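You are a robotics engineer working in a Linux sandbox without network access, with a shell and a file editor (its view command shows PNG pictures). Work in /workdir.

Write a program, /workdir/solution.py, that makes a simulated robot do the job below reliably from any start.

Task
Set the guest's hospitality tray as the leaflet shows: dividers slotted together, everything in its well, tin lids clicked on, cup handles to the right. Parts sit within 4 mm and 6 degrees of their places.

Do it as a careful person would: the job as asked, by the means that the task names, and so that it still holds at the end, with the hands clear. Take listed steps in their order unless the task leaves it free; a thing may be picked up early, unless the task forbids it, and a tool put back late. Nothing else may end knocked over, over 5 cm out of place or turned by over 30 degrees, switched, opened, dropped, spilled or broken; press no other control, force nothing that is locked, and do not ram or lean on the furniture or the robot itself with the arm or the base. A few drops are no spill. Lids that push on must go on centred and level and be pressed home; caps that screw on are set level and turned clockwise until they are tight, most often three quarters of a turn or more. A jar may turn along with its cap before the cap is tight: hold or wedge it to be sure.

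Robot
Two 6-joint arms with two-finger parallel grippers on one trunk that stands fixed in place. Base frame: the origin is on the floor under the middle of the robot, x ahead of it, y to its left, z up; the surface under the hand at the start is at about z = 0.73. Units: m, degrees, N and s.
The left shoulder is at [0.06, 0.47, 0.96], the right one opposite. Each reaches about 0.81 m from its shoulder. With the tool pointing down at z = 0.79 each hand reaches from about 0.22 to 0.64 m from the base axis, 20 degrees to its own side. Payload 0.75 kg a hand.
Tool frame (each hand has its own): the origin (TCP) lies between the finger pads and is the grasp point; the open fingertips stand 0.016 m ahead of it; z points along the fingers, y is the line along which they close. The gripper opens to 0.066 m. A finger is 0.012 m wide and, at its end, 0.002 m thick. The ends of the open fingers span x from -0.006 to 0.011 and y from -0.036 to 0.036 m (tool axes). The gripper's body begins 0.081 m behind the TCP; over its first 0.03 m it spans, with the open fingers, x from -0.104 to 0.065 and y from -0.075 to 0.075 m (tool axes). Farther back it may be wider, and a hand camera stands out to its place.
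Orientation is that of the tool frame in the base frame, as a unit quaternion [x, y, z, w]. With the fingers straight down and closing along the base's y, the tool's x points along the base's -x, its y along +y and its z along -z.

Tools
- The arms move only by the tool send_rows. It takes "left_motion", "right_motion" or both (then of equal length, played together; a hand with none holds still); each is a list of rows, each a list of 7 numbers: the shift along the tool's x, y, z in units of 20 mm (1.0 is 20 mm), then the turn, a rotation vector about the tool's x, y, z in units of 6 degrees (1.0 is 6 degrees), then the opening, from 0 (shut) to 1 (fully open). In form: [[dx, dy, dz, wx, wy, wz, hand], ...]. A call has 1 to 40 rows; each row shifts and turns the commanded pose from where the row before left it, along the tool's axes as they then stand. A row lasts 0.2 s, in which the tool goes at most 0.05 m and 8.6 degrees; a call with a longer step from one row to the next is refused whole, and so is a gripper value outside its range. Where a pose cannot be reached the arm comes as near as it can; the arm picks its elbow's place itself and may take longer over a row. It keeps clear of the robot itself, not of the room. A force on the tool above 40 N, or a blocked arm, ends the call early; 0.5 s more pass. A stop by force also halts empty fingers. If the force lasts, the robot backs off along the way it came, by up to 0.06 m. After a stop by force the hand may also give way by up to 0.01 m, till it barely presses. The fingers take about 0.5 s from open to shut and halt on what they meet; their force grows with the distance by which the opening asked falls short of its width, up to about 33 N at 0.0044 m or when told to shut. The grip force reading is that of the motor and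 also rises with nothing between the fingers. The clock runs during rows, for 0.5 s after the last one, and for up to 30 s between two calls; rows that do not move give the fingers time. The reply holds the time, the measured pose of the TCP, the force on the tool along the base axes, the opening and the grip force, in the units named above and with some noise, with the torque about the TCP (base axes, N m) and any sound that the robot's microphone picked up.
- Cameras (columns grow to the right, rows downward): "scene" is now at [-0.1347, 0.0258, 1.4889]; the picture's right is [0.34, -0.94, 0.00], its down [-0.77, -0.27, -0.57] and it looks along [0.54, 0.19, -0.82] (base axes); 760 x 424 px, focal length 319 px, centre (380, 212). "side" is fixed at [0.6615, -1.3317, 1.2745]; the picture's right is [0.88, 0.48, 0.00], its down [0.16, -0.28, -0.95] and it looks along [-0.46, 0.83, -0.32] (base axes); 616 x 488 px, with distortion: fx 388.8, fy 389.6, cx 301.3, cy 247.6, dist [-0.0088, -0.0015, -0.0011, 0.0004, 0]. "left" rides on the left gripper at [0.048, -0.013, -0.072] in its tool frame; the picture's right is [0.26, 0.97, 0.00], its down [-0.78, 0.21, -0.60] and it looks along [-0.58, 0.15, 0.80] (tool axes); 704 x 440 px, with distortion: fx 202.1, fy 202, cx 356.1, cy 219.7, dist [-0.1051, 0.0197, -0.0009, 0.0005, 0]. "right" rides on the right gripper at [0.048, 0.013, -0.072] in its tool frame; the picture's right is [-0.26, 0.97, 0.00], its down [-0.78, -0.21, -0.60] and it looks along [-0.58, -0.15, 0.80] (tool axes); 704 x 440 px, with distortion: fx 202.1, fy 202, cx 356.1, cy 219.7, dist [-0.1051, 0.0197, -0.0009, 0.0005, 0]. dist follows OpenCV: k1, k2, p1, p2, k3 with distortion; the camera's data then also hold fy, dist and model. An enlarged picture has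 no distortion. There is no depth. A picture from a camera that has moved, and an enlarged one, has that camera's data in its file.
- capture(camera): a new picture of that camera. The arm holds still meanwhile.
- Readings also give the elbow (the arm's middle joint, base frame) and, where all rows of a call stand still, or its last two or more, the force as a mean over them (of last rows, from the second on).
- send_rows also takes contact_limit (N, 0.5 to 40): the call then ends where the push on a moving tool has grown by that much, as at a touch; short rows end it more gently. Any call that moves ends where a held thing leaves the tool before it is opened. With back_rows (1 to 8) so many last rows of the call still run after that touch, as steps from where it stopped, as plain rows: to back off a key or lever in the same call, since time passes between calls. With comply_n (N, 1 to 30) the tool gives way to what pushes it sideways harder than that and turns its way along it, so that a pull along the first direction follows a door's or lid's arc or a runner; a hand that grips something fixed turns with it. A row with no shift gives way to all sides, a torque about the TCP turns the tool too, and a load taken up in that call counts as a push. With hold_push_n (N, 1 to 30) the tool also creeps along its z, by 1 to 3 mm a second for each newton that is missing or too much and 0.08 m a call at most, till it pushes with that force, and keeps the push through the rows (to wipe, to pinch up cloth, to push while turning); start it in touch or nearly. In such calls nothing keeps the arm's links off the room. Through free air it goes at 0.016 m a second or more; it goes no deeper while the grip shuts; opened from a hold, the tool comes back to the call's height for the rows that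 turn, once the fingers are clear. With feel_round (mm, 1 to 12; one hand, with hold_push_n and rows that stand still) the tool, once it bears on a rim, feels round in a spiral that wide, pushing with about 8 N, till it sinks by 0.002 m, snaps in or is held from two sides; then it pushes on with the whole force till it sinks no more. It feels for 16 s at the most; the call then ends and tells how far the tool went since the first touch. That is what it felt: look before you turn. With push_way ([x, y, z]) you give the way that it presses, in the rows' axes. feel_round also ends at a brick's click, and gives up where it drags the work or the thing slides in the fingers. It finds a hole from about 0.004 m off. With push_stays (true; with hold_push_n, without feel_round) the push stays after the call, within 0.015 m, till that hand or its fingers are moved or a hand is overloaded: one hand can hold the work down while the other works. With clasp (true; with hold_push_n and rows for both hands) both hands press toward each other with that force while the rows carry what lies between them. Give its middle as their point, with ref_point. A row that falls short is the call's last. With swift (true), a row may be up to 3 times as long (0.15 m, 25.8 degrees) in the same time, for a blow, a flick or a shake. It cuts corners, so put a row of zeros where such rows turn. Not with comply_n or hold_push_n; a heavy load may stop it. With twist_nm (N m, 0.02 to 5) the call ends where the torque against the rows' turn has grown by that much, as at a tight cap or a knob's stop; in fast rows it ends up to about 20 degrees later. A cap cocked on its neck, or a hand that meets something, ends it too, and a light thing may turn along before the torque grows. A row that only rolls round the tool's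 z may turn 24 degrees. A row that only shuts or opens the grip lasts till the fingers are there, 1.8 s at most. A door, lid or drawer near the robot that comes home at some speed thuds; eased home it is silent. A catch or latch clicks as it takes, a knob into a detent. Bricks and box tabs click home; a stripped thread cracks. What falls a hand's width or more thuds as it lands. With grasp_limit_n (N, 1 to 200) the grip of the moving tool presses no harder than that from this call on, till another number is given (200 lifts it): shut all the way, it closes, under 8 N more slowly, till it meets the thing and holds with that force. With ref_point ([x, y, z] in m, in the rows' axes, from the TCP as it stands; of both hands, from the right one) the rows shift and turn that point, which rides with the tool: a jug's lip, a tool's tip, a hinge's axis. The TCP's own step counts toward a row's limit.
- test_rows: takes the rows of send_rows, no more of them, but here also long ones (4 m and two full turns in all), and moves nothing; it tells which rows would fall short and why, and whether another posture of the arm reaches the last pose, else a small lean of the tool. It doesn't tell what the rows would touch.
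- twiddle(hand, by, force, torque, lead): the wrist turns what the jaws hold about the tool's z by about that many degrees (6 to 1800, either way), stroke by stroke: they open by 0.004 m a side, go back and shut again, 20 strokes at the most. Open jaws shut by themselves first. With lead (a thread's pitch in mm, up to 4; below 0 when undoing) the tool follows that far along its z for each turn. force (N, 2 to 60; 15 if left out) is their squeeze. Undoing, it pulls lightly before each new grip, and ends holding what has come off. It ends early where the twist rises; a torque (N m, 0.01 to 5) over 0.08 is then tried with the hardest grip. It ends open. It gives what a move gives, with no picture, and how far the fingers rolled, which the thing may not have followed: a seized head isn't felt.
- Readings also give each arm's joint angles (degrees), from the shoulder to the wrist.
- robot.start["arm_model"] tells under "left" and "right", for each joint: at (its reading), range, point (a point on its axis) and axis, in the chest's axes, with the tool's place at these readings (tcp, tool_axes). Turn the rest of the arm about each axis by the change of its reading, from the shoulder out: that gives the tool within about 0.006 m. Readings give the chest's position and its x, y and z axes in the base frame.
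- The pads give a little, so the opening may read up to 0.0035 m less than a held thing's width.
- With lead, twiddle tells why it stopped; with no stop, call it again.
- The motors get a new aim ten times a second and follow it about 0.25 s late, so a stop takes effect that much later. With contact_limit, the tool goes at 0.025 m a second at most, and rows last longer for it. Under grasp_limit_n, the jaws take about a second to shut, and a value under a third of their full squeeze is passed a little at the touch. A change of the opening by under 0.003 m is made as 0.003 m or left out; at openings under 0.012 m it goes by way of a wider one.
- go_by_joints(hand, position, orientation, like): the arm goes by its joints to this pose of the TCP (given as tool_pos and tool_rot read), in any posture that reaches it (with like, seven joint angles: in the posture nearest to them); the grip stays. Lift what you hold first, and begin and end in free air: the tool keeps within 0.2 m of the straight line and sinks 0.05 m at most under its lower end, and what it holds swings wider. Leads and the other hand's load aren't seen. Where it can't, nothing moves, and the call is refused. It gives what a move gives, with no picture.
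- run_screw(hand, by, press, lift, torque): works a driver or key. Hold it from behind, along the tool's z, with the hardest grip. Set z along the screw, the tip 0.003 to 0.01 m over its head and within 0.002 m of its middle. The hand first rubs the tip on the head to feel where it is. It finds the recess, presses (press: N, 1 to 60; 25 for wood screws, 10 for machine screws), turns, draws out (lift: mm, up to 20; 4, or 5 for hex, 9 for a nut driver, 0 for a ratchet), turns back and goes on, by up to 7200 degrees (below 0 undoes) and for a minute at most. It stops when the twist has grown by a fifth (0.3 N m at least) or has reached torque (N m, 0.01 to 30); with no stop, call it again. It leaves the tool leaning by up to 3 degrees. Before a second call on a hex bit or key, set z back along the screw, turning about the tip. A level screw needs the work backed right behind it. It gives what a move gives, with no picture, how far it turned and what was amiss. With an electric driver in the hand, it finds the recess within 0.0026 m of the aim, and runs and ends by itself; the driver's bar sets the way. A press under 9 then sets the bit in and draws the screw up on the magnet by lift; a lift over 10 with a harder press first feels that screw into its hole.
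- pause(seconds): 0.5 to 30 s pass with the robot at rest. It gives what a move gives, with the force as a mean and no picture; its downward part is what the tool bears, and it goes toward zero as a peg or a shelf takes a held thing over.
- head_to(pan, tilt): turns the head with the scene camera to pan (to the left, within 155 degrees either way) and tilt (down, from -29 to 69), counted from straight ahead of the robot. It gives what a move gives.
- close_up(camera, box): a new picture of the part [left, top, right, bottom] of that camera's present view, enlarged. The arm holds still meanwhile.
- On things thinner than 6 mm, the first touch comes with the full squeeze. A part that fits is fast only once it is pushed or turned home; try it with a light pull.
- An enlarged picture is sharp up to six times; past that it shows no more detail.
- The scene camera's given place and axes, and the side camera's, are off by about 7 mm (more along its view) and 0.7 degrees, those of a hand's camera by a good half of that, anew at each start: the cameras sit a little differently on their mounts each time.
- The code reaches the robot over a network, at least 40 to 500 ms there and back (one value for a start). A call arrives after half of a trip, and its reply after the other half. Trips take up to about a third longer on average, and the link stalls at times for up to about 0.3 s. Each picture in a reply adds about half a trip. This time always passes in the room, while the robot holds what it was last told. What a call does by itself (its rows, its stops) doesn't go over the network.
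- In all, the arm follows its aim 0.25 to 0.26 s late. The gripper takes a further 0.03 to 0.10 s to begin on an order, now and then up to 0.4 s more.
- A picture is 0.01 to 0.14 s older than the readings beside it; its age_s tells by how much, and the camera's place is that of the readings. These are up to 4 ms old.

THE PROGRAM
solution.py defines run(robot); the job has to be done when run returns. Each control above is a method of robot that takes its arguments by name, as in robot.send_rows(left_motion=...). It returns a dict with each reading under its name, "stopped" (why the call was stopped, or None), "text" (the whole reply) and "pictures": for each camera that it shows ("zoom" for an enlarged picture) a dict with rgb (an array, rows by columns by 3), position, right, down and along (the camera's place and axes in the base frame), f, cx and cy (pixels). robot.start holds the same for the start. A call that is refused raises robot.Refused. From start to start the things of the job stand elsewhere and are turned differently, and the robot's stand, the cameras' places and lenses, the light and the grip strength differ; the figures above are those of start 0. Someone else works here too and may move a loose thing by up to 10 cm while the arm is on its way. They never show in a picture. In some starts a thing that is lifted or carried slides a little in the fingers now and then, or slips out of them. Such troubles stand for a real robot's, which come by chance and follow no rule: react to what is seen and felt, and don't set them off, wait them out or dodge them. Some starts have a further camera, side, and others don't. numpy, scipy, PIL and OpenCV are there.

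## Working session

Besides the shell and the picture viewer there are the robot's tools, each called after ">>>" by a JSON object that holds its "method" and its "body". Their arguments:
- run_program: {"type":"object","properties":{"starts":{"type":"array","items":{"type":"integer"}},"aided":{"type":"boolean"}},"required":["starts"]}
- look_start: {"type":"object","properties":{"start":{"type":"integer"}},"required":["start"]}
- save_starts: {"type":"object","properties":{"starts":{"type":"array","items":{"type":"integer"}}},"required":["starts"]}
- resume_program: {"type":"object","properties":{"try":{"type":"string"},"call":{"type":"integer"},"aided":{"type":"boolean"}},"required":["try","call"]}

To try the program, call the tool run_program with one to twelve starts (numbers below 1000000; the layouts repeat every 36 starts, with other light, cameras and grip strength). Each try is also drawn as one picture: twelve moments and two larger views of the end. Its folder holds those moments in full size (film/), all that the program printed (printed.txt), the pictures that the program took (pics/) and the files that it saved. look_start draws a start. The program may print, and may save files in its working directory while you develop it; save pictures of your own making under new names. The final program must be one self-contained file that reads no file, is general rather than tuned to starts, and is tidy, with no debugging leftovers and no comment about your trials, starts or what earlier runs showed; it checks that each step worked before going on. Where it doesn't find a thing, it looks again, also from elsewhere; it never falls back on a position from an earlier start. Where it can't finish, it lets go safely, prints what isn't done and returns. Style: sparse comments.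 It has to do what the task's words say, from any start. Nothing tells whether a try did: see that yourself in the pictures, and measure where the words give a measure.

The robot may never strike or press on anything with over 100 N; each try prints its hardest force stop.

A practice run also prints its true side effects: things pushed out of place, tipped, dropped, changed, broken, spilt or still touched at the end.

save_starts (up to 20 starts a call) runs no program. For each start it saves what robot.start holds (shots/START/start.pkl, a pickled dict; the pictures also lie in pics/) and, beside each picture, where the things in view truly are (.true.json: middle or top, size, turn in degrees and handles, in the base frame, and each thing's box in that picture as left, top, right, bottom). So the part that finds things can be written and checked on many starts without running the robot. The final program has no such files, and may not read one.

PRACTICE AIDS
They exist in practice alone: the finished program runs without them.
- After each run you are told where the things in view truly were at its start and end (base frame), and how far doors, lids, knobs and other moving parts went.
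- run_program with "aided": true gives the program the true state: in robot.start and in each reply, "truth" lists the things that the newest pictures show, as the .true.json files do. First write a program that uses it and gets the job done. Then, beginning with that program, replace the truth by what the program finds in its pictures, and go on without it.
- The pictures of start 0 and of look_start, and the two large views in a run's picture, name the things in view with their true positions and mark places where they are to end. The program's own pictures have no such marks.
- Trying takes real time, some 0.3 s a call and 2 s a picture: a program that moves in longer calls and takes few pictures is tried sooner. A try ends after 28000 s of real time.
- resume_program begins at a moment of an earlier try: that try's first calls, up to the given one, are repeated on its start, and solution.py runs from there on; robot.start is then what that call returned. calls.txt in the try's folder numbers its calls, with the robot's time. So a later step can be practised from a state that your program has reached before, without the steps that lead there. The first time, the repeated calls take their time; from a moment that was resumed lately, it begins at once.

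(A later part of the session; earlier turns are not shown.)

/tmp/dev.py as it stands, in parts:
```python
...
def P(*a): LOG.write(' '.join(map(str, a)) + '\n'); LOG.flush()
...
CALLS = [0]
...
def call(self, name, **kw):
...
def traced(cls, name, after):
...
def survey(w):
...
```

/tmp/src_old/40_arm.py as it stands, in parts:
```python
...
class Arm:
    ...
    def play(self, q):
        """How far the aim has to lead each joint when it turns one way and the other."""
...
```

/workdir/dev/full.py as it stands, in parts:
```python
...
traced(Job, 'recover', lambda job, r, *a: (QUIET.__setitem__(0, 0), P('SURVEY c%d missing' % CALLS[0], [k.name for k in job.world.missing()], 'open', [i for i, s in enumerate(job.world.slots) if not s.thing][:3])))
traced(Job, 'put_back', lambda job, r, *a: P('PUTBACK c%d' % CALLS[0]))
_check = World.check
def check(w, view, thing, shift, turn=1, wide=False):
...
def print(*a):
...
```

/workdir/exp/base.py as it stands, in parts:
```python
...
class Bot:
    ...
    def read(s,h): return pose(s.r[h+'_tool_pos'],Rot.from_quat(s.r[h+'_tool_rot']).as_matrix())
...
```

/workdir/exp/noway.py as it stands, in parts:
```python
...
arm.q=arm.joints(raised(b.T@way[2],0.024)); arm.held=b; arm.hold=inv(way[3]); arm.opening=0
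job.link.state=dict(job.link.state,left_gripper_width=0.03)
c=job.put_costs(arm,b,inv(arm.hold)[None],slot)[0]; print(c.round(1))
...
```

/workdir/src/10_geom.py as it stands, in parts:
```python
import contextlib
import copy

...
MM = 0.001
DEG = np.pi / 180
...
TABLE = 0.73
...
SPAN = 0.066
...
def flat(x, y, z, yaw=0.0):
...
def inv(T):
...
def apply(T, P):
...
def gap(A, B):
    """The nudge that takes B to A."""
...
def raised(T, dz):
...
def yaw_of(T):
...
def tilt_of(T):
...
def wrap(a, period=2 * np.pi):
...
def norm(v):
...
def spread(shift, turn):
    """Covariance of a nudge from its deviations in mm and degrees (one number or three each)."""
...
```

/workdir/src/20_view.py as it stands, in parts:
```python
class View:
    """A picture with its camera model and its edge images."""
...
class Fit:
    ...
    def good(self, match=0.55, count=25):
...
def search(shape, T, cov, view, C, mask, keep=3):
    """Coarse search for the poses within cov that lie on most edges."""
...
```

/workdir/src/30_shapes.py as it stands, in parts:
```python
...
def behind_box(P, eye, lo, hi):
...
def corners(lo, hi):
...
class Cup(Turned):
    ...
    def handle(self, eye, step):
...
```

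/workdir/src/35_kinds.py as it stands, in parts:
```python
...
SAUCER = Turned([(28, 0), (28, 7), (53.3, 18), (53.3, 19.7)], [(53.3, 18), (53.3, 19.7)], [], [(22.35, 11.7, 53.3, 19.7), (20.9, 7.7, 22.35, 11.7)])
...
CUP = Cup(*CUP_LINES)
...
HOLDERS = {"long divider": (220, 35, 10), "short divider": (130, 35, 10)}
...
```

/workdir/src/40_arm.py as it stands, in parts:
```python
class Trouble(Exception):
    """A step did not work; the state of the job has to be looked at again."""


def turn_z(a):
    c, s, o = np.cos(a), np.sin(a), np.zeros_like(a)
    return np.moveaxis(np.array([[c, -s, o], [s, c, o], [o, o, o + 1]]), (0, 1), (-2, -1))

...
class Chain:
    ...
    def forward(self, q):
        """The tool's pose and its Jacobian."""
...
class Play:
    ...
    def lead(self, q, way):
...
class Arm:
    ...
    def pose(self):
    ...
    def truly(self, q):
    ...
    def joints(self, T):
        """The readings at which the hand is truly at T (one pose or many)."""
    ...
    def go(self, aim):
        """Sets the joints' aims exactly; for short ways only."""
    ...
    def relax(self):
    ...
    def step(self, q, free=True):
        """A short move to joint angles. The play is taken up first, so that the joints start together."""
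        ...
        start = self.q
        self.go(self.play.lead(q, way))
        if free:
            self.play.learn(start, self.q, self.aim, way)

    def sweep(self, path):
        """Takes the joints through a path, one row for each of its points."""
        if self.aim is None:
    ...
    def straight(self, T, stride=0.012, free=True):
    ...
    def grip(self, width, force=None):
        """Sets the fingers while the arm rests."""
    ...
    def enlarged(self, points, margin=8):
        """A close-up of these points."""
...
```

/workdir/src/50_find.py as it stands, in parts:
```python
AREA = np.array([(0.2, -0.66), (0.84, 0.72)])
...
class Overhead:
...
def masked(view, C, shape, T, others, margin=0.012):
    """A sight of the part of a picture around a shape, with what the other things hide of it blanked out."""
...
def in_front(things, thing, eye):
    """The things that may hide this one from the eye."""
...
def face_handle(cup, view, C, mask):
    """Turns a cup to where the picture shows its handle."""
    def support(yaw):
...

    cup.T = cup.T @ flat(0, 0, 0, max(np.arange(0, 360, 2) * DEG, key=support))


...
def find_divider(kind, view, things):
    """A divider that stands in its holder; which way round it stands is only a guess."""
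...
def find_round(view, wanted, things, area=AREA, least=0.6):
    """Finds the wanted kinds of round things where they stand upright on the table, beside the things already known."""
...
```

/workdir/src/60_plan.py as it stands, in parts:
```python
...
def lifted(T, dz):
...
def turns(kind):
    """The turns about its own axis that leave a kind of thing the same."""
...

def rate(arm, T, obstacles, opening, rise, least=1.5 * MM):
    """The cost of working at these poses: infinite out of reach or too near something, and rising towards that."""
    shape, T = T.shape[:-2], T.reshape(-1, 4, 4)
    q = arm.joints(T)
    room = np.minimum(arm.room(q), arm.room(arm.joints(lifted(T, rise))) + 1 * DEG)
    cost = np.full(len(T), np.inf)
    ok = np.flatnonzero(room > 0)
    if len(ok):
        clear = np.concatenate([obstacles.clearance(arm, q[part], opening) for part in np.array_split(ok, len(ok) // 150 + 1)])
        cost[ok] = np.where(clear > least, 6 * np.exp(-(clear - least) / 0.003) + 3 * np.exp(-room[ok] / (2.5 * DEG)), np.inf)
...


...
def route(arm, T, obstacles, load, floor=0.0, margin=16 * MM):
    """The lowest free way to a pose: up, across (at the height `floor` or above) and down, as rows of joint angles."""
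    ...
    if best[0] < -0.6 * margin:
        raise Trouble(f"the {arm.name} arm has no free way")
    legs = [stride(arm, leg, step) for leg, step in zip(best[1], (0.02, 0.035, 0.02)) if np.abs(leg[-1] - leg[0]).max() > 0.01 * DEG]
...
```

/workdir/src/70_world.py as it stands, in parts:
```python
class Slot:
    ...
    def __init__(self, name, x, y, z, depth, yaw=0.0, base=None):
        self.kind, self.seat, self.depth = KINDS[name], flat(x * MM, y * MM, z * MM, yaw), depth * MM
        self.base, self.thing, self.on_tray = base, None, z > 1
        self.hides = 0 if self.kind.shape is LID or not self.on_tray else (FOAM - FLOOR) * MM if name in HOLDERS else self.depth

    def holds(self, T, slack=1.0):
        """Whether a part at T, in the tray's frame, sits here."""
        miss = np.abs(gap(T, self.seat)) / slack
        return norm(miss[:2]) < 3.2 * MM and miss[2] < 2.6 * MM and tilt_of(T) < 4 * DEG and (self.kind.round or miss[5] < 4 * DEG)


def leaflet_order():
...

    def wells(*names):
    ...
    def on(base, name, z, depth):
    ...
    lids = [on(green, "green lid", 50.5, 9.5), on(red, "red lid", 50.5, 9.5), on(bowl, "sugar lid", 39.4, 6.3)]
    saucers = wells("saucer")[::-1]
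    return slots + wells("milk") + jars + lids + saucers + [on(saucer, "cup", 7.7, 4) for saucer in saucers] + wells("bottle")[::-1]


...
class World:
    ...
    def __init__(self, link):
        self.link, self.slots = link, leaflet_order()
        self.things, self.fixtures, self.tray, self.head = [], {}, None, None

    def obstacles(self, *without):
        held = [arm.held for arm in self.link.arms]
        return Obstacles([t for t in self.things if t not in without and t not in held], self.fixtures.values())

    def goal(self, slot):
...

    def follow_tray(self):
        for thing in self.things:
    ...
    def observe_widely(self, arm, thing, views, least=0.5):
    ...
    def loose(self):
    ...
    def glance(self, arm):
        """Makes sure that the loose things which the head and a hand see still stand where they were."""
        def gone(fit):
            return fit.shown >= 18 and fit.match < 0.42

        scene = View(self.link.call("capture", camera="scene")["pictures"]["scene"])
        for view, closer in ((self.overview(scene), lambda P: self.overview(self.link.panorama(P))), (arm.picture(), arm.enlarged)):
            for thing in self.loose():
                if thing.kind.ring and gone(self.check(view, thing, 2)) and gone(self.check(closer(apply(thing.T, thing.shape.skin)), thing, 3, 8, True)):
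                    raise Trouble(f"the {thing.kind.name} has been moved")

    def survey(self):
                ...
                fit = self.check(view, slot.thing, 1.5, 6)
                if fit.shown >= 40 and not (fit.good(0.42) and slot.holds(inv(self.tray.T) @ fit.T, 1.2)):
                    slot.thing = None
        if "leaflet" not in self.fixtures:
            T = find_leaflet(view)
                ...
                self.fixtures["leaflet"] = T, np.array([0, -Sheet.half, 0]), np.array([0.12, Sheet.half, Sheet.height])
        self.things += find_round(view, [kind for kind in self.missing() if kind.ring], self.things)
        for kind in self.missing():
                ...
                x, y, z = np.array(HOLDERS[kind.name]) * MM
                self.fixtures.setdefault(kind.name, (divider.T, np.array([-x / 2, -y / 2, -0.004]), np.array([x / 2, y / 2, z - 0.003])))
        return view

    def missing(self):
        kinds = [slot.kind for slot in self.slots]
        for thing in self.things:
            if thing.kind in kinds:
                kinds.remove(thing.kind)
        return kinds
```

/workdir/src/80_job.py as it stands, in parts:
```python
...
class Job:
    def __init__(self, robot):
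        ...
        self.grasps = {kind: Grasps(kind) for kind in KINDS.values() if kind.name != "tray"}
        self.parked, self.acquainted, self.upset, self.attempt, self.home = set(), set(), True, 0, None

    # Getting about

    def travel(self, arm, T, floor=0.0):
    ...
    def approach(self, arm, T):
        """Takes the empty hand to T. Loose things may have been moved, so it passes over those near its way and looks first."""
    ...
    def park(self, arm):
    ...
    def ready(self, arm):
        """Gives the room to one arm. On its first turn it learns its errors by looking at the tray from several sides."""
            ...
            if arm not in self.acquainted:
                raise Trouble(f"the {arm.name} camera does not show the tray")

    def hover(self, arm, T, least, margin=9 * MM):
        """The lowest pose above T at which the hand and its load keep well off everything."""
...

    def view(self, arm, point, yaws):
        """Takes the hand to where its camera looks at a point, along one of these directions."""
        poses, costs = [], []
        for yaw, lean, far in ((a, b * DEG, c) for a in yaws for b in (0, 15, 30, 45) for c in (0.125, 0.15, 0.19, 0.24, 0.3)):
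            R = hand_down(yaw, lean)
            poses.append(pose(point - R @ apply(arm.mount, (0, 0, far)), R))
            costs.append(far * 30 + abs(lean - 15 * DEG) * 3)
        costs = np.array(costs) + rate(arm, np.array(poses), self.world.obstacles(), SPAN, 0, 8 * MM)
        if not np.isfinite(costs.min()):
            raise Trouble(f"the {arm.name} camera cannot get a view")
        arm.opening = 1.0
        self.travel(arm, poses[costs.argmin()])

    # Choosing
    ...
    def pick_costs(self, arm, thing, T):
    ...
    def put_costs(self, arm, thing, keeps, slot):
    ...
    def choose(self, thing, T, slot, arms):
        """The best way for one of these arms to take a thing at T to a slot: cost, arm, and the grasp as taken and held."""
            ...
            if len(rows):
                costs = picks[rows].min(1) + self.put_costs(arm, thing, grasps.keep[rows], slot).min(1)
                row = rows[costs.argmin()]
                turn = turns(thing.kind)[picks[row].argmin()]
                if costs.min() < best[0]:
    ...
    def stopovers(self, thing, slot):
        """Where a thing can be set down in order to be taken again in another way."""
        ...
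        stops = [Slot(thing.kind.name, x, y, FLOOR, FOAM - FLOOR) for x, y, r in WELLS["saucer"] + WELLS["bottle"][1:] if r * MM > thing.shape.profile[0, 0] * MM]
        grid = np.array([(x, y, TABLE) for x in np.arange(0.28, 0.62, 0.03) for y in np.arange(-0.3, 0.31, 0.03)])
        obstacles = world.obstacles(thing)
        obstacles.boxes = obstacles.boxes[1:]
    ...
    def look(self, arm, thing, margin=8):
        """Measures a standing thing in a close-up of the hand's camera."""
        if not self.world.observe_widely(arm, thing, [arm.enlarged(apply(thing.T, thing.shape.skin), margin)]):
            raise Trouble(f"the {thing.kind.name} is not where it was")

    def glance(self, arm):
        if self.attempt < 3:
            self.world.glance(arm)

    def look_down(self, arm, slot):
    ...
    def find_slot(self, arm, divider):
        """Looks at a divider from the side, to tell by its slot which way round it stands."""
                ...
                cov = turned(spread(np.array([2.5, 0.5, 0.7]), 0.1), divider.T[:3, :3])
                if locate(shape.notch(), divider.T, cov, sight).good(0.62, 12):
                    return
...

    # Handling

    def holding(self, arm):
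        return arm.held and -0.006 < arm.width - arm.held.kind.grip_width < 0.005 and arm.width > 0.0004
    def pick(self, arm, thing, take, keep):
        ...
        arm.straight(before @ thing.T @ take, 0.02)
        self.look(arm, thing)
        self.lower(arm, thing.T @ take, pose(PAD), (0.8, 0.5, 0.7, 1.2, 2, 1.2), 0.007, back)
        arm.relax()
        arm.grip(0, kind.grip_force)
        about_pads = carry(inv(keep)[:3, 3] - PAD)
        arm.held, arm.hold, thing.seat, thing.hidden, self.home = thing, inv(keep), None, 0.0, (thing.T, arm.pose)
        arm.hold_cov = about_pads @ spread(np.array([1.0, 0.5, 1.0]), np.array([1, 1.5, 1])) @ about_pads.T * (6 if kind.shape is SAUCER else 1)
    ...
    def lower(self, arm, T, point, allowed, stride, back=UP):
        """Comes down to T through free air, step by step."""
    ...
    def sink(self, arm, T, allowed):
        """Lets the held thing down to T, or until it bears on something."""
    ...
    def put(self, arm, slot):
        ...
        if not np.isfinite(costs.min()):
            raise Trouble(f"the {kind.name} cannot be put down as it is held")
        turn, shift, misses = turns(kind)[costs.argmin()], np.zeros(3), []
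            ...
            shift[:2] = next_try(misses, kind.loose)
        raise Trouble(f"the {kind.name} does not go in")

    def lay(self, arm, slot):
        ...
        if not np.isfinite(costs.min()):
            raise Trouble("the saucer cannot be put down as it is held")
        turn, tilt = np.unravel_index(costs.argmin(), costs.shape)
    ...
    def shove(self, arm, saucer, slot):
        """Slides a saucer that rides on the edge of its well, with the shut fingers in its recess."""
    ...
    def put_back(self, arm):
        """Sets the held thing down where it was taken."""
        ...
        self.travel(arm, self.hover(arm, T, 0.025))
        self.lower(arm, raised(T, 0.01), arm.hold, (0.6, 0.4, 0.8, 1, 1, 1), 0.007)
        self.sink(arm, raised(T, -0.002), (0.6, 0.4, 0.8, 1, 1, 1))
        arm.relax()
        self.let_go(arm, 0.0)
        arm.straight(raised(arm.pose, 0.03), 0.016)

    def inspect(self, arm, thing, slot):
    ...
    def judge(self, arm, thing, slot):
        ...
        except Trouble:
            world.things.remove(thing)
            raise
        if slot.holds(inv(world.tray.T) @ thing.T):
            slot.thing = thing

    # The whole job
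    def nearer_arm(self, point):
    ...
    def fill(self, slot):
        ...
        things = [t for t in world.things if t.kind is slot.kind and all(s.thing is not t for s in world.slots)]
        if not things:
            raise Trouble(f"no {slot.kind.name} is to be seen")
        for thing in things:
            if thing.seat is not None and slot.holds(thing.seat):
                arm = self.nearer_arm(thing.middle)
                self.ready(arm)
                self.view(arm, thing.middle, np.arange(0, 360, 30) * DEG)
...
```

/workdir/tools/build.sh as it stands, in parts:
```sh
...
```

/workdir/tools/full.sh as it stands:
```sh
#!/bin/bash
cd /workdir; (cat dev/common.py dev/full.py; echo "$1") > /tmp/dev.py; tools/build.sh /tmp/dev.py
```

View /workdir/view/a.png

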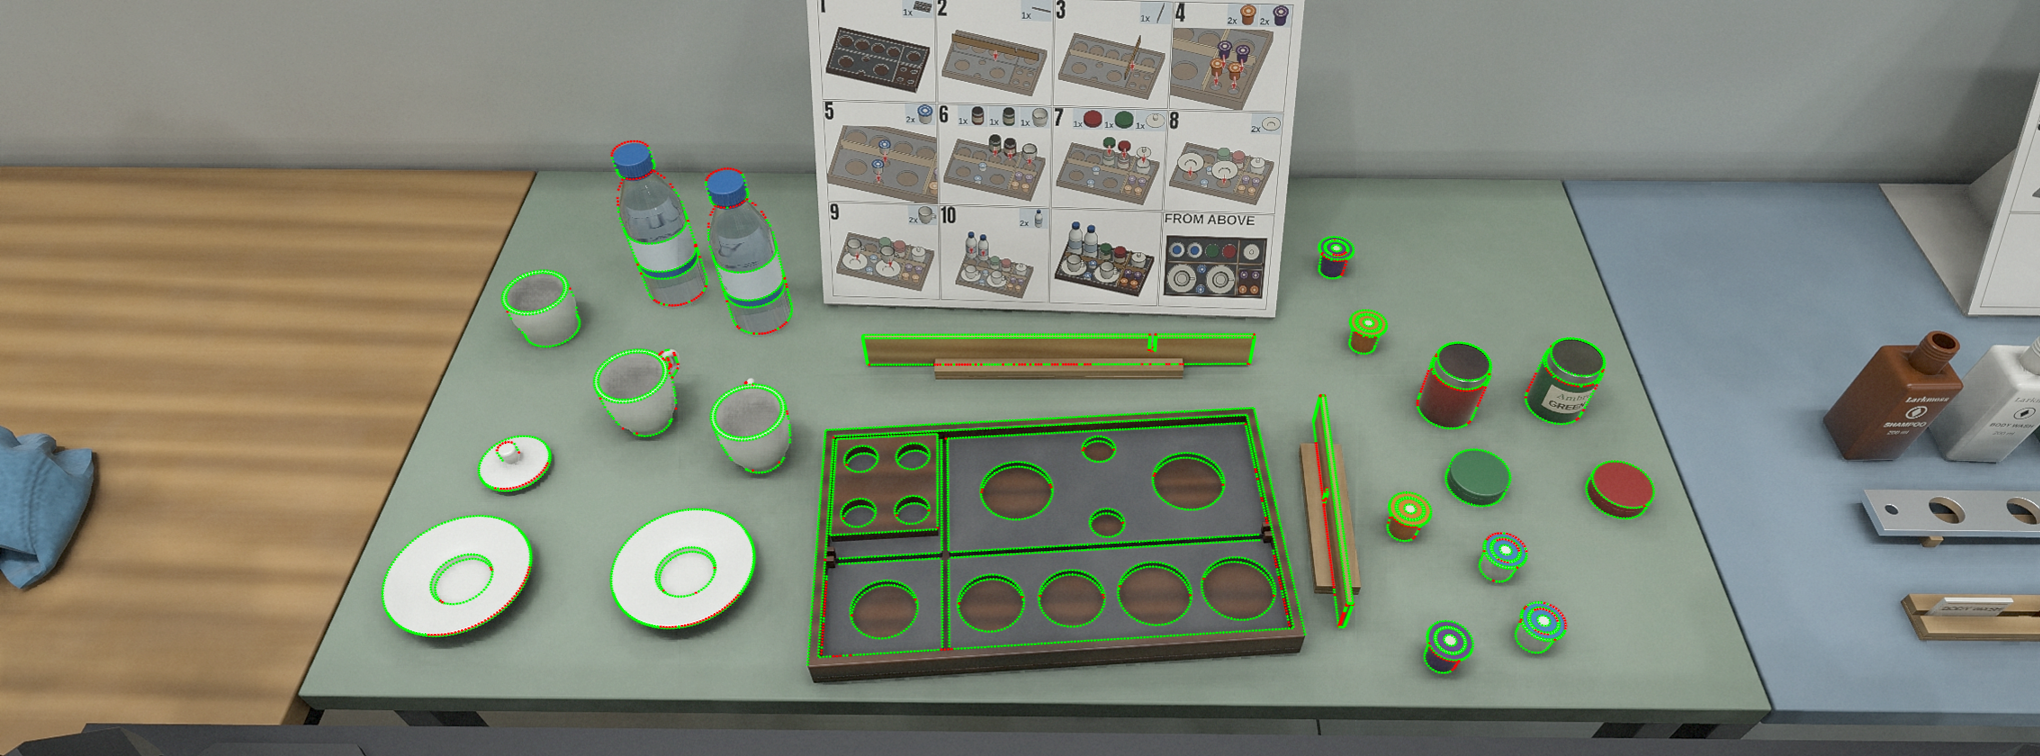

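```bash
cd /workdir && cat > /tmp/a.py <<'E'
exec(open('tools/lib.py').read())
for s in (0,2,3,4):
    S=pickle.load(open(f'runs/030_start{s}/steps.pkl','rb'))
    job=Job(FakeRobot(s)); arms={a.name:a for a in job.link.arms}
    rows=[]
    for st in S:
        if st['free']:
            ch=arms[st['arm']].chain
            d=gap(ch.forward(st['q'])[0],ch.forward(st['want'])[0])
            rows.append((st['c'],norm(d[:3])*1000,d[2]*1000,norm(d[3:])/DEG,st['held'],st['F']))
    m=np.array([r[1] for r in rows])
    print(s,len(m),np.percentile(m,[50,90,99,100]))
    for r in rows:
        if r[1]>5: print('   c%d %.1f z %.1f rot %.1f'%r[:4],r[4],r[5])
print(surveyed())
E
python /tmp/a.py
```

```text
0 518 [ 0.9807  2.3928  4.5151 14.8601]
   c1350 14.9 z 13.5 rot 1.9 None [-14.5  -0.6  22.7]
   c1352 12.1 z 10.8 rot 1.2 None [-13.6  -3.8  19.9]
   c1354 14.2 z 12.3 rot 1.6 None [ 0.8 -2.6 25.6]
   c1558 5.4 z -5.2 rot 0.7 bottle [-1.   0.7 -8.6]
2 838 [1.1367 2.8016 5.7001 7.0351]
   c1896 6.0 z 5.9 rot 0.2 None [ 7.7 -2.   2. ]
   c1967 5.7 z -5.5 rot 0.9 bottle [ 0.2 -0.6 -8.1]
   c2042 6.8 z -6.6 rot 0.9 bottle [ 0.   0.4 -8.3]
   c2112 7.0 z -6.7 rot 1.0 bottle [-0.8  0.7 -7.8]
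   c2176 5.9 z -5.7 rot 0.8 bottle [-0.6 -0.9 -7.3]
   c2245 6.4 z -6.1 rot 0.8 bottle [-0.9  0.3 -8.6]
   c2313 5.7 z -5.5 rot 0.6 bottle [ 0.3  0.2 -8.2]
   c2380 6.2 z -6.1 rot 0.7 bottle [ 0.2  0.6 -7.8]
   c2445 5.9 z -5.7 rot 0.7 bottle [-0.6 -0.4 -7.7]
   c2584 5.2 z -5.1 rot 0.7 bottle [-2.3  0.4 -7.3]
   c2626 5.0 z 4.9 rot 0.6 None [-1.2  0.1 -4.4]
   c2657 5.3 z -5.2 rot 0.7 bottle [-0.9 -0.3 -7.8]
   c2770 5.9 z 5.8 rot 0.4 None [-1.9  0.3 -5.2]
3 449 [1.1328 2.5642 5.0898 6.7424]
   c34 6.7 z -6.6 rot 0.6 None [13.9 13.  -4.2]
   c102 6.2 z 6.2 rot 0.4 None [ 5.  -2.   3.3]
   c329 5.2 z 4.3 rot 1.0 None [ 8.1  9.3 -4. ]
   c790 5.2 z -4.7 rot 0.6 green tin [ 8.2  4.8 -5.5]
   c1480 5.0 z 4.9 rot 0.3 None [11.3 -2.3  2.9]
   c1489 6.4 z -6.0 rot 0.9 bottle [-2.6 -0.1 -8. ]
4 530 [1.037  2.1506 3.8053 5.5284]
   c1555 5.2 z -5.0 rot 0.6 bottle [-9.7  9.8 -3.2]
   c1609 5.5 z -5.3 rot 0.6 bottle [-15.6   9.6  -4.9]
[0, 1, 2, 3, 4, 5, 7, 8, 10, 13, 14, 16, 21, 22, 29]
```

```bash
cd /workdir && python - <<'E'
import re
def sub(path, a, b, n=1):
    s=open(path).read()
    assert s.count(a)>=1, (path, a)
    assert n!=1 or s.count(a)==1, (path, a, s.count(a))
    open(path,'w').write(s.replace(a,b))
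A,F,PL,W,J=['src/%s.py'%n for n in ('40_arm','50_find','60_plan','70_world','80_job')]
sub(A,'''    """A step did not work; the state of the job has to be looked at again."""
''','''    """A step did not work; the state of the job has to be looked at again."""


class Stuck(Trouble):
    """A thing cannot be brought to its place in the way that was chosen."""
''')
sub(A,'''        self.go(self.play.lead(q, way))
        if free:
            self.play.learn''','''        self.go(self.play.lead(q, way))
        if free and norm(gap(self.truly(q), self.pose)[:3]) > 0.01:
            self.relax()
            raise Trouble(f"the {self.name} arm has met something")
        if free:
            self.play.learn''')
sub(F,'''    """Turns a cup to where the picture shows its handle."""''','''    """Turns a cup to where the picture shows its handle, and tells how well it shows."""''')
sub(F,'''    cup.T = cup.T @ flat(0, 0, 0, max(np.arange(0, 360, 2) * DEG, key=support))
''','''    best, yaw = max((support(yaw), yaw) for yaw in np.arange(360) * DEG)
    cup.T = cup.T @ flat(0, 0, 0, yaw)
    return best
''')
sub(PL,'''def rate(arm, T, obstacles, opening, rise, least=1.5 * MM):
    """The cost of working at these poses: infinite out of reach or too near something, and rising towards that."""
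    shape, T = T.shape[:-2], T.reshape(-1, 4, 4)
    q = arm.joints(T)
    room = np.minimum(arm.room(q), arm.room(arm.joints(lifted(T, rise))) + 1 * DEG)
''','''def rate(arm, T, obstacles, opening, rise, least=1.5 * MM):
    """The cost of working at these poses: infinite out of reach or too near something, and rising towards that.

    A hand that already holds its thing makes do with less room than a plan may count on."""
    shape, T = T.shape[:-2], T.reshape(-1, 4, 4)
    q, ease = arm.joints(T), arm.held is not None
    least -= ease * 2 * MM
    room = np.minimum(arm.room(q), arm.room(arm.joints(lifted(T, rise))) + 1 * DEG) + ease * 1.2 * DEG
''')
sub(PL,'''raise Trouble(f"the {arm.name} arm has no free way")''','''raise Stuck(f"the {arm.name} arm has no free way")''')
sub(W,'''    def holds(self, T, slack=1.0):
        """Whether a part at T, in the tray's frame, sits here."""
        miss = np.abs(gap(T, self.seat)) / slack
        return norm(miss[:2]) < 3.2 * MM and miss[2] < 2.6 * MM and tilt_of(T) < 4 * DEG and (self.kind.round or miss[5] < 4 * DEG)
''','''    def holds(self, T):
        """Whether a part at T, in the tray's frame, sits here."""
        miss = gap(T, self.seat)
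        return norm(miss[:2]) < 3.2 * MM and miss[2] < 2.6 * MM and tilt_of(T) < 4 * DEG and (self.kind.round or abs(miss[5]) < 4 * DEG)
''')
sub(W,'''        self.things, self.fixtures, self.tray, self.head = [], {}, None, None
''','''        self.things, self.fixtures, self.tray, self.head, self.ground = [], {}, None, None, None
''')
sub(W,'''        def gone(fit):
            return fit.shown >= 18 and fit.match < 0.42

''','''        def gone(fit):
            return fit.shown >= 18 and fit.match < 0.42

        def in_sight(thing, eye):
            return not any(behind_box(apply(inv(T) @ thing.T, thing.shape.skin), apply(inv(T), eye), lo - 0.01, hi + 0.01).any()
                           for name, (T, lo, hi) in self.fixtures.items() if name == "leaflet")

''')
sub(W,'''                if thing.kind.ring and gone(self.check(view, thing, 2)) and gone(self.check(closer(apply(thing.T, thing.shape.skin)), thing, 3, 8, True)):
                    raise Trouble(f"the {thing.kind.name} has been moved")
''','''                if thing.kind.ring and in_sight(thing, view.T[:3, 3]) and gone(self.check(view, thing, 2)):
                    if gone(self.check(closer(apply(thing.T, thing.shape.skin)), thing, 3, 8, True)):
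                        raise Trouble(f"the {thing.kind.name} has been moved")
''')
sub(W,'''                if fit.shown >= 40 and not (fit.good(0.42) and slot.holds(inv(self.tray.T) @ fit.T, 1.2)):
                    slot.thing = None
''','''                moved = gap(fit.T, slot.thing.T)
                if fit.shown >= 40 and not (fit.good(0.42) and norm(moved[:3]) < 3 * MM and (slot.kind.round or abs(moved[5]) < 4 * DEG)):
                    slot.thing = None
''')
sub(W,'''                self.fixtures.setdefault(kind.name, (divider.T, np.array([-x / 2, -y / 2, -0.004]), np.array([x / 2, y / 2, z - 0.003])))
        return view
''','''                self.fixtures.setdefault(kind.name, (divider.T, np.array([-x / 2, -y / 2, -0.004]), np.array([x / 2, y / 2, z - 0.003])))
        if self.ground is None:
            self.take_stock()

    def take_stock(self):
        """Notes where the table is sure to be, and that of two like wells the one farther from its parts is filled first."""
        points = np.vstack([apply(self.tray.T, self.tray.shape.skin), *(t.middle for t in self.things)])
        self.ground = cv2.convexHull(points[:, :2].astype(np.float32))
        for i, (a, b) in enumerate(zip(self.slots, self.slots[1:])):
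            parts = [t.middle for t in self.things if t.kind is a.kind is b.kind]
            if parts:
                self.slots[i:i + 2] = sorted((a, b), key=lambda slot: -norm((self.tray.T @ slot.seat)[:3, 3] - np.mean(parts, 0)))
''')
sub(W,'''    saucers = wells("saucer")[::-1]
    return slots + wells("milk") + jars + lids + saucers + [on(saucer, "cup", 7.7, 4) for saucer in saucers] + wells("bottle")[::-1]
''','''    saucers = wells("saucer")
    return slots + wells("milk") + jars + lids + saucers + [on(saucer, "cup", 7.7, 4) for saucer in saucers] + wells("bottle")
''')
sub(J,'''        self.parked, self.acquainted, self.upset, self.attempt, self.home = set(), set(), True, 0, None
''','''        self.parked, self.acquainted, self.upset, self.attempt, self.home = set(), set(), True, 0, None
        self.failures, self.chance = collections.Counter(), np.random.default_rng(0)
''')
sub('src/10_geom.py','import contextlib\n','import collections\nimport contextlib\n')
sub(J,'''            costs.append(far * 30 + abs(lean - 15 * DEG) * 3)
''','''            costs.append(far * 30 + abs(lean - 15 * DEG) * 3)
''')
sub(J,'''                costs = picks[rows].min(1) + self.put_costs(arm, thing, grasps.keep[rows], slot).min(1)
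''','''                costs = picks[rows].min(1) + self.put_costs(arm, thing, grasps.keep[rows], slot).min(1)
                costs += self.failures[slot, arm] * self.chance.uniform(8, 14, len(rows))
''')
sub(J,'''        grid = np.array([(x, y, TABLE) for x in np.arange(0.28, 0.62, 0.03) for y in np.arange(-0.3, 0.31, 0.03)])
''','''        grid = np.array([(x, y, TABLE) for x in np.arange(0.28, 0.62, 0.03) for y in np.arange(-0.36, 0.37, 0.03)
                         if cv2.pointPolygonTest(world.ground, (x, y), True) > 0.01])
''')
sub(J,'''.good(0.62, 12):''','''.good(0.35, 8):''')
sub(J,'''    # Handling

''','''    def find_handle(self, arm, cup):
        """Looks at a cup from the side, to tell which way its handle points."""
        cup.cov = cup.cov + spread(0, np.array([0, 0, 8]))
        for sides in ((90, -90, 120, -120, 150, -150), (180, 0, 30, -30, 60, -60), range(15, 360, 30)):
            self.view(arm, cup.middle, yaw_of(cup.T) + np.array(sides) * DEG)
            view = self.look(arm, cup, 45)
            trial = copy.copy(cup)
            if face_handle(trial, *masked(view, view.T, cup.shape, cup.T, in_front(self.world.things, cup, view.T[:3, 3]), 0.025)) > 0.4:
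                cup.T = trial.T
                return self.look(arm, cup)
        raise Trouble("the cup's handle is not to be seen")

    # Handling

''')
sub(J,'''        if not self.world.observe_widely(arm, thing, [arm.enlarged(apply(thing.T, thing.shape.skin), margin)]):
            raise Trouble(f"the {thing.kind.name} is not where it was")
''','''        view = arm.enlarged(apply(thing.T, thing.shape.skin), margin)
        if not self.world.observe_widely(arm, thing, [view]):
            raise Trouble(f"the {thing.kind.name} is not where it was")
        view.T = arm.pose @ arm.mount
        return view
''')
sub(J,'''raise Trouble(f"the {kind.name} cannot be put down as it is held")''','''raise Stuck(f"the {kind.name} cannot be put down as it is held")''')
sub(J,'''raise Trouble("the saucer cannot be put down as it is held")''','''raise Stuck("the saucer cannot be put down as it is held")''')
sub(J,'''raise Trouble(f"the {kind.name} does not go in")''','''raise Stuck(f"the {kind.name} does not go in")''')
sub(J,'''            world.things.remove(thing)
            raise
        if slot.holds''','''            world.things.remove(thing)
            raise
        if thing.shape is CUP and slot.on_tray:
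            self.find_handle(arm, thing)
        if slot.holds''')
E
grep -n "def fill" -A 75 src/80_job.py | head -5
```

```text
407:    def fill(self, slot):
408-        """Takes a thing to its slot, or to a stopover on its way there."""
409-        world, arms = self.world, self.link.arms
410-        for arm in arms:
411-            if arm.held:
```

```bash
cd /workdir && cat > tools/sub.py <<'E'
def sub(path, a, b, n=1):
    s=open(path).read()
    assert s.count(a)>=1, (path, a)
    assert n!=1 or s.count(a)==1, (path, a, s.count(a))
    open(path,'w').write(s.replace(a,b))
def cut(path, a, b, new):
    s=open(path).read()
    assert s.count(a)==1, (path, a, s.count(a))
    i=s.index(a); j=s.index(b,i) if b else len(s)
    open(path,'w').write(s[:i]+new+s[j:])
G,V,S,K,A,F,PL,W,J=['src/%s.py'%n for n in ('10_geom','20_view','30_shapes','35_kinds','40_arm','50_find','60_plan','70_world','80_job')]
E
python - <<'E'
exec(open('tools/sub.py').read())
sub(J,'''        self.parked, self.acquainted, self.upset, self.attempt, self.home = set(), set(), True, 0, None
        self.failures, self.chance = collections.Counter(), np.random.default_rng(0)
''','''        self.parked, self.acquainted, self.upset, self.alarms, self.home = set(), set(), True, 0, None
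        self.failures, self.chance = [], np.random.default_rng(0)
''')
sub(G,'import collections\n','')
sub(J,'''                costs += self.failures[slot, arm] * self.chance.uniform(8, 14, len(rows))
''','''                failed = sum(a is arm and any(norm((B - C)[:2, 3]) < 0.02 for C in (T, self.world.goal(slot))) for a, B in self.failures)
                costs += failed * self.chance.uniform(8, 14, len(rows))
''')
sub(J,'''        if self.attempt < 3:
            self.world.glance(arm)
''','''        moved = self.alarms < 3 and self.world.glance(arm)
        if moved:
            self.alarms += 1
            raise Trouble(f"the {moved.kind.name} has been moved")
''')
sub(W,'''        """Makes sure that the loose things which the head and a hand see still stand where they were."""''','''        """A loose thing that, as the head or a hand sees, no longer stands where it was."""''')
sub(W,'''                        raise Trouble(f"the {thing.kind.name} has been moved")
''','''                        return thing
''')
sub(J,'''        if not self.world.observe_widely(arm, thing, [view]):
            raise Trouble''','''        if not self.world.observe_widely(arm, thing, [view]):
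            self.world.forget(thing)
            raise Trouble''')
sub(J,'''        try:
            self.look(arm, thing)
        except Trouble:
            world.things.remove(thing)
            raise
''','''        self.look(arm, thing)
''')
sub(W,'''    def follow_tray(self):''','''    def forget(self, thing):
        self.things.remove(thing)
        for slot in self.slots:
            if slot.thing is thing:
                slot.thing = None

    def spare(self, kind):
        """The things of a kind that are not yet in their slots."""
        return [t for t in self.things if t.kind is kind and all(slot.thing is not t for slot in self.slots)]

    def follow_tray(self):''')
sub(W,'''        held = [arm.held for arm in self.link.arms]
        self.things = [self.tray] + [t for t in self.things if t.seat is not None or t in held]
''','''        loose = self.loose()
        self.things = [self.tray] + [t for t in self.things if t is not self.tray and t not in loose]
''')
sub(W,'''        if self.ground is None:
            self.take_stock()
''','''        for thing in loose:
            if thing.kind in self.missing() and self.hidden_from(view, thing):
                self.things.append(thing)
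        if self.ground is None:
            self.take_stock()
''')
cut(W,'''    def glance(self, arm):''','''        scene = View(''','''    def hidden_from(self, view, thing):
        """Whether a picture shows too little of a thing's place to tell if it is there."""
        return self.behind_leaflet(view, thing) or self.check(view, thing, 2).shown < 0.15 * view.f[0] * thing.shape.size

    def behind_leaflet(self, view, thing):
        return any(behind_box(apply(inv(T) @ thing.T, thing.shape.skin), apply(inv(T), view.T[:3, 3]), lo - 0.01, hi + 0.01).any()
                   for name, (T, lo, hi) in self.fixtures.items() if name == "leaflet")

    def glance(self, arm):
        """A loose thing that, as the head or a hand sees, no longer stands where it was."""
        def gone(fit):
            return fit.shown >= 18 and fit.match < 0.42

''')
sub(W,'in_sight(thing, view.T[:3, 3]) and','not self.behind_leaflet(view, thing) and')
sub(J,'''    def view(self, arm, point, yaws):
        """Takes the hand to where its camera looks at a point, along one of these directions."""
        poses, costs = [], []
        for yaw, lean, far in ((a, b * DEG, c) for a in yaws for b in (0, 15, 30, 45) for c in (0.125, 0.15, 0.19, 0.24, 0.3)):
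''','''    def view(self, arm, point, yaws=np.arange(0, 360, 30) * DEG, distances=(0.125, 0.15, 0.19, 0.24, 0.3)):
        """Takes the hand to where its camera looks at a point, along one of these directions."""
        poses, costs = [], []
        for yaw, lean, far in ((a, b * DEG, c) for a in yaws for b in (0, 15, 30, 45) for c in distances):
''')
sub(J,'''        arm.opening = 1.0
        self.travel(arm, poses[costs.argmin()])
''','''        arm.opening = 1.0
        self.approach(arm, poses[costs.argmin()])
''')
sub(J,'''    # Handling

''','''    def search(self, kind):
        """Looks over the table with the hands' cameras for a thing that the head does not see."""
        world, patch_of_table = self.world, corners((-0.13, -0.13, 0), (0.13, 0.13, 0.05))
        for arm in self.link.arms:
            self.ready(arm)
            for x, y in ((0.35, 0.11), (0.35, 0.31), (0.35, 0.51), (0.6, 0.51), (0.7, 0.31), (0.55, 0.31), (0.55, 0.11)):
                point = np.array([x, np.copysign(y, arm.chain.base[1]), TABLE])
                with contextlib.suppress(Stuck):
                    self.view(arm, point, distances=(0.3, 0.36))
                    world.find(arm.enlarged(point + patch_of_table), point[:2] + [[-0.17], [0.17]])
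                if world.spare(kind):
                    return

    # Handling

''')
sub(J,'raise Trouble(f"the {arm.name} camera cannot get a view")','raise Stuck(f"the {arm.name} camera cannot get a view")')
cut(W,'''        self.things += find_round(view''','''        for thing in loose:''','''        self.find(view, AREA)
''')
sub(W,'''    def take_stock(self):''','''    def find(self, view, area):
        """Adds the missing things that a picture shows."""
        self.things += find_round(view, [kind for kind in self.missing() if kind.ring], self.things, area)
        for kind in self.missing():
            divider = kind.name in HOLDERS and find_divider(kind, view, self.things)
            if divider:
                self.things.append(divider)
                x, y, z = np.array(HOLDERS[kind.name]) * MM
                self.fixtures.setdefault(kind.name, (divider.T, np.array([-x / 2, -y / 2, -0.004]), np.array([x / 2, y / 2, z - 0.003])))

    def take_stock(self):''')
cut(J,'''    def fill(self, slot):''',None,'''    def plan(self, thing, slot):
        """The cost of the best way for a thing, with its next stop, the arm, and the grasp as taken and held."""
        arms = self.link.arms
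        cost, *how = self.choose(thing, thing.T, slot, arms)
        best = cost, slot, *how
        for stop in self.stopovers(thing, slot) if cost > 12 else []:
            first, *how = self.choose(thing, thing.T, stop, arms)
            if first + 4 < best[0]:
                cost = first + 4 + self.choose(thing, self.world.goal(stop), slot, arms)[0]
                if cost < best[0]:
                    best = cost, stop, *how
        return best

    def fill(self, slot):
        """Takes a thing to its slot, or to a stopover on its way there."""
        world, things = self.world, self.world.spare(slot.kind)
        for arm in self.link.arms:
            if arm.held:
                return self.deliver(arm, slot, self.put, slot)
        for thing in things:
            arm = self.nearer_arm(thing.middle)
            if thing.seat is not None and slot.holds(thing.seat):
                self.view(self.ready(arm), thing.middle)
                return self.judge(arm, thing, slot)
            if thing.shape is SAUCER and norm((thing.T - world.goal(slot))[:2, 3]) < 0.02:
                return self.shove(self.ready(arm), thing, slot)
        things = [t for t in things if t.seat is not None and norm((t.seat - slot.seat)[:2, 3]) < 0.03] or things
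        thing = min(things, key=lambda t: self.choose(t, t.T, slot, self.link.arms)[0] if things[1:] else 0)
        if thing.seat is None and isinstance(thing.shape, Divider):
            self.find_slot(self.ready(self.nearer_arm(apply(thing.T, (thing.shape.slot * MM, 0, 0)))), thing)
        if thing.seat is None and thing.shape is CUP:
            self.find_handle(self.ready(self.nearer_arm(thing.middle)), thing)
        cost, target, *how = self.plan(thing, slot)
        if not np.isfinite(cost):
            raise Trouble(f"the {slot.kind.name} is out of reach")
        self.noting(how[0], thing.T, self.pick, thing, *how[1:])
        self.noting(how[0], world.goal(target), self.put, target)

    def noting(self, arm, place, step, *arguments):
        """Does a step and, if it gets stuck, keeps in mind to try another way."""
        try:
            step(arm, *arguments)
        except Stuck:
            self.failures.append((arm, place))
            raise

    def recover(self, unload):
        """Gets the hands clear and looks at everything anew."""
        for arm in self.link.arms:
            if arm.held and not self.holding(arm):
                self.world.forget(arm.held)
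                arm.held = None
            if arm not in self.parked:
                if not arm.held:
                    arm.grip(arm.width + 0.006)
                arm.straight(raised(arm.pose, 0.04), 0.02, False)
            if arm.held and unload:
                self.put_back(arm)
            self.park(arm)
        if self.world.head is None:
            self.link.call("head_to", pan=0, tilt=52)
        self.world.survey()
        self.upset = None

    def attempted(self, step, *arguments):
        try:
            step(*arguments)
            return True
        except (Trouble, self.link.robot.Refused, np.linalg.LinAlgError) as trouble:
            print(f"Looking again: {trouble}.")
            self.upset = trouble
            return False

    def complete(self, slot, tries=8):
        """Works on one slot till its part sits there."""
        self.failures, self.alarms = [], 0
        for attempt in range(tries):
            if self.upset and not self.attempted(self.recover, attempt % 2 == 0 or isinstance(self.upset, Stuck)):
                continue
            if slot.base and not slot.base.thing:
                return
            if not self.world.spare(slot.kind) and self.attempted(self.search, slot.kind) and not self.world.spare(slot.kind):
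                return
            if not self.upset and self.attempted(self.fill, slot) and slot.thing:
                return

    def work(self):
        """Sets the tray, and tells what could not be done."""
        slots = self.world.slots
        for _ in range(3):
            if any(self.attempted(self.recover, True) for _ in range(3)) and all(slot.thing for slot in slots):
                break
            for slot in slots:
                if slot.thing is None:
                    self.complete(slot)
        else:
            any(self.attempted(self.recover, True) for _ in range(3))
        return [slot.kind.name for slot in slots if slot.thing is None]


def run(robot):
    undone = Job(robot).work()
    print("Not done: " + ", ".join(undone) if undone else "The tray is set.")
''')
sub(J,'''                return self.deliver(arm, slot, self.put, slot)
''','''                return self.noting(arm, world.goal(slot), self.put, slot) if arm.held in things else self.put_back(arm)
''')
sub(J,'''                raise Trouble(f"the {arm.name} camera does not show the tray")
''','''                raise Trouble(f"the {arm.name} camera does not show the tray")
        return arm
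''')
sub(J,'self.parked, self.acquainted, self.upset, self.alarms, self.home = set(), set(), True, 0, None','self.parked, self.acquainted, self.upset, self.alarms, self.home = set(), set(), None, 0, None')
E
sed -n '/def put(self/,/def lay(self/p' src/80_job.py | head -5; tools/full.sh
```

```text
    def put(self, arm, slot):
        world, thing, kind = self.world, arm.held, slot.kind
        self.ready(arm)
        if kind.shape is SAUCER:
            return self.lay(arm, slot)
2301 solution.py
```

```bash
cd /workdir && python - <<'E'
exec(open('tools/sub.py').read())
cut(J,'''    def attempted(self''','''def run(robot)''','''    def attempted(self, step, *arguments):
        try:
            step(*arguments)
            return True
        except (Trouble, self.link.robot.Refused, ValueError, cv2.error) as trouble:
            print(f"Looking again: {trouble}.")
            self.upset = trouble
            return False

    def work(self):
        """Sets the tray, always working on the first open slot, and tells what could not be done."""
        slots, checked = self.world.slots, False
        while True:
            unload = checked or isinstance(self.upset, Stuck) or self.tries % 3 == 0
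            if self.upset and not any(self.attempted(self.recover, unload) for _ in range(4)):
                break
            todo = [slot for slot in slots if slot.thing is None and slot.tries < 9 and (slot.base is None or slot.base.thing)]
            if todo:
                todo[0].tries = self.tries = todo[0].tries + 1
                self.attempted(self.fill, todo[0])
            elif checked:
                break
            else:
                self.upset = True
            checked = not todo
        for arm in self.link.arms:
            if arm.held:
                self.attempted(self.set_down, arm, pose((*arm.pose[:2, 3], TABLE), arm.pose[:3, :3]))
        return [slot.kind.name for slot in slots if slot.thing is None]


''')
sub(J,'''        self.parked, self.acquainted, self.upset, self.alarms, self.home = set(), set(), None, 0, None
''','''        self.parked, self.acquainted, self.upset, self.tries, self.home = set(), set(), True, 0, None
''')
sub(J,'''        moved = self.alarms < 3 and self.world.glance(arm)
        if moved:
            self.alarms += 1
''','''        moved = self.tries < 5 and self.world.glance(arm)
        if moved:
''')
sub(J,'''        self.lower(arm, raised(T, 0.01), arm.hold, (0.6, 0.4, 0.8, 1, 1, 1), 0.007)
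        self.sink(arm, raised(T, -0.002), (0.6, 0.4, 0.8, 1, 1, 1))
''','''        self.lower(arm, raised(T, 0.01), arm.hold, (0.6, 0.4, 0.8, 1, 1, 1), 0.007)
        self.set_down(arm, T)

    def set_down(self, arm, T):
        self.sink(arm, raised(T, -0.002), (0.6, 0.4, 0.8, 1, 1, 1))
''')
sub(J,'''        for thing in things:
            arm = self.nearer_arm(thing.middle)
''','''        if not things:
            slot.tries += 4
            return self.search(slot.kind)
        for thing in things:
            arm = self.nearer_arm(thing.middle)
''')
sub(J,'''                if world.spare(kind):
                    return
''','''                if world.spare(kind):
                    return
        raise Trouble(f"no {kind.name} is to be seen")
''')
sub(J,'''        if not things:
            slot.tries += 4
            return self.search(slot.kind)
''','''        if not things:
            slot.tries += 2
            return self.search(slot.kind)
''')
sub(W,'''        self.base, self.thing, self.on_tray = base, None, z > 1
''','''        self.base, self.thing, self.on_tray, self.tries = base, None, z > 1, 0
''')
sub('dev/full.py',"""traced(Job, 'put_back'""","""traced(Job, 'search', lambda job, r, *a: P('SEARCHED c%d' % CALLS[0]))
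_fh = face_handle
def face_handle(cup, *a):
    y = yaw_of(cup.T); r = _fh(cup, *a); P('  HANDLE c%d support %.2f turned %.0f' % (CALLS[0], r, wrap(yaw_of(cup.T) - y) / DEG)); return r
_att = Job.attempted
def attempted(job, *a):
    r = _att(job, *a)
    if not r and not isinstance(job.upset, Trouble): P(''.join(traceback.format_exception(job.upset)))
    return r
Job.attempted = attempted
traced(Job, 'put_back'""")
E
tools/full.sh; cat > exp/plan.py <<'E'
exec(open('tools/lib.py').read())
import time
starts=[int(a) for a in sys.argv[1:]] or surveyed()
for s in starts:
    job=offline(s); w=job.world; w.take_stock(); t0=time.time(); out=[]
    for slot in w.slots:
        things=w.spare(slot.kind)
        if not things: out.append(slot.kind.name+':MISSING'); continue
        t=min(things,key=lambda t: job.choose(t,t.T,slot,job.link.arms)[0] if things[1:] else 0)
        cost,target,*how=job.plan(t,slot)
        note='' if target is slot else '*'
        if np.isfinite(cost) and target is slot and t.shape is not SAUCER:
            arm,take,keep=how; arm.held=t; arm.hold=inv(keep); arm.opening=t.kind.grip_width/SPAN
            job.link.state=dict(job.link.state); job.link.state[arm.name+'_gripper_width']=t.kind.grip_width
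            arm.q=arm.joints(raised(t.T@take,0.024))
            c=job.put_costs(arm,t,keep[None],slot)[0]
            try: route(arm,job.hover(arm,w.goal(slot)@turns(t.kind)[c.argmin()]@keep,slot.depth+0.014),w.obstacles(),apply(arm.hold,t.shape.skin))
            except Stuck: note+='NOWAY'
            arm.held=None
        if cost>9 or note: out.append('%s:%.0f%s%s'%(slot.kind.name,cost,how[0].name[0] if how else '',note))
        seat(w,slot,t)
    print(s,' '.join(out),'(%.0fs)'%(time.time()-t0),flush=True)
E
timeout 560 python exp/plan.py
```

```text
2312 solution.py
0 milk:9r milk:7r* green lid:15r* (10s)
1  (7s)
2 long divider:9l* mild capsule:6r* mild capsule:6r* (11s)
3 long divider:15l milk:7r* green tin:9r sugar bowl:7l* green lid:19r (9s)
4 sugar bowl:4l* sugar lid:5l* (9s)
5 sugar bowl:4l* (7s)
7 sugar bowl:7l* sugar lid:6l* (6s)
8 sugar bowl:5l* (7s)
10 milk:5r* green lid:9r (8s)
13  (8s)
14 milk:11r green tin:11r green lid:18r (8s)
16 sugar bowl:4l* sugar lid:5l* (10s)
21 sugar bowl:4l* (8s)
22  (7s)
29 milk:9r milk:9l sugar bowl:inf green lid:10r (7s)
```

```bash
cd /workdir && cat dev/survey.py; cat > /tmp/a.py <<'E'
exec(open('tools/lib.py').read())
s=29
job=offline(s,10); w=job.world; w.take_stock()
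for t in w.things: print(t.kind.name, (t.T[:3,3]*1000).round(), round(yaw_of(t.T)/DEG))
slot=w.slots[10]; t=w.spare(slot.kind)[0]
for arm in job.link.arms:
    p=job.pick_costs(arm,t,t.T); q=job.put_costs(arm,t,job.grasps[t.kind].keep,slot)
    print(arm.name,p.min(1),q.min(1))
for stop in job.stopovers(t,slot):
    print(w.goal(stop)[:3,3], job.choose(t,t.T,stop,job.link.arms)[0], job.choose(t,w.goal(stop),slot,job.link.arms)[0])
v=pano(s); show('a',v.rgb[::2,::2])
E
python /tmp/a.py
```

```text
def run(robot):
    t0 = time.time()
    job = Job(robot); w = job.world
    try:
        job.begin()
        P('MISSING', [k.name for k in w.missing()], list(w.fixtures))
        pickle.dump(dict(things=[(t.kind.name, t.T) for t in w.things], fixtures=w.fixtures, head=w.head), open('world.pkl', 'wb'))
    except Exception:
        P(traceback.format_exc())
    P('END real %.0f cpu %.0f' % (time.time() - t0, time.process_time()), 'start %.0f' % (t0 % 10000), 'calls', CALLS[0])
tray [393. 120. 730.] -89
red lid [ 495. -355.  730.] 0
saucer [305. 560. 730.] 0
saucer [341. 404. 730.] 0
cup [460. 365. 730.] -8
green lid [ 471. -233.  730.] 0
cup [480. 462. 730.] -2
strong capsule [371.  13. 744.] -89
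mild capsule [317.  12. 744.] -89
mild capsule [317. -30. 744.] -89
strong capsule [371. -29. 744.] -89
milk [385. 166. 738.] -89
red tin [453.  73. 738.] -89
green tin [452. 134. 738.] -89
sugar lid [589. 491. 730.] 0
milk [310. 165. 738.] -89
bottle [615. 394. 730.] 0
bottle [627. 598. 730.] 0
sugar bowl [697. 393. 730.] 0
long divider [408. 121. 738.] -89
short divider [394.  38. 738.] 1
left [inf inf inf inf inf inf inf inf inf inf] [   inf    inf 0.3656 0.4304 0.5053 1.2448 1.5285 1.8146 2.1859    inf]
right [inf inf inf inf inf inf inf inf inf inf] [   inf 0.5538 0.1934 0.1705 0.1911 0.3274 0.8041 1.6253 1.9118 2.2   ]
[0.3471 0.2359 0.7375] inf 0.6502470781143669
[0.3488 0.0959 0.7375] inf 0.5882894416342652
[0.4516 0.1971 0.7375] inf 1.105919169816596
[ 0.4  -0.18  0.73] inf 0.41338430135986715
[ 0.55 -0.09  0.73] inf 0.5658206907718135
[ 0.52 -0.12  0.73] inf 0.41356315932074533
[ 0.49 -0.15  0.73] inf 0.417995606244841
[ 0.52 -0.15  0.73] inf 0.4122933470767508
[0.55 0.24 0.73] inf 0.5859218602489559
```

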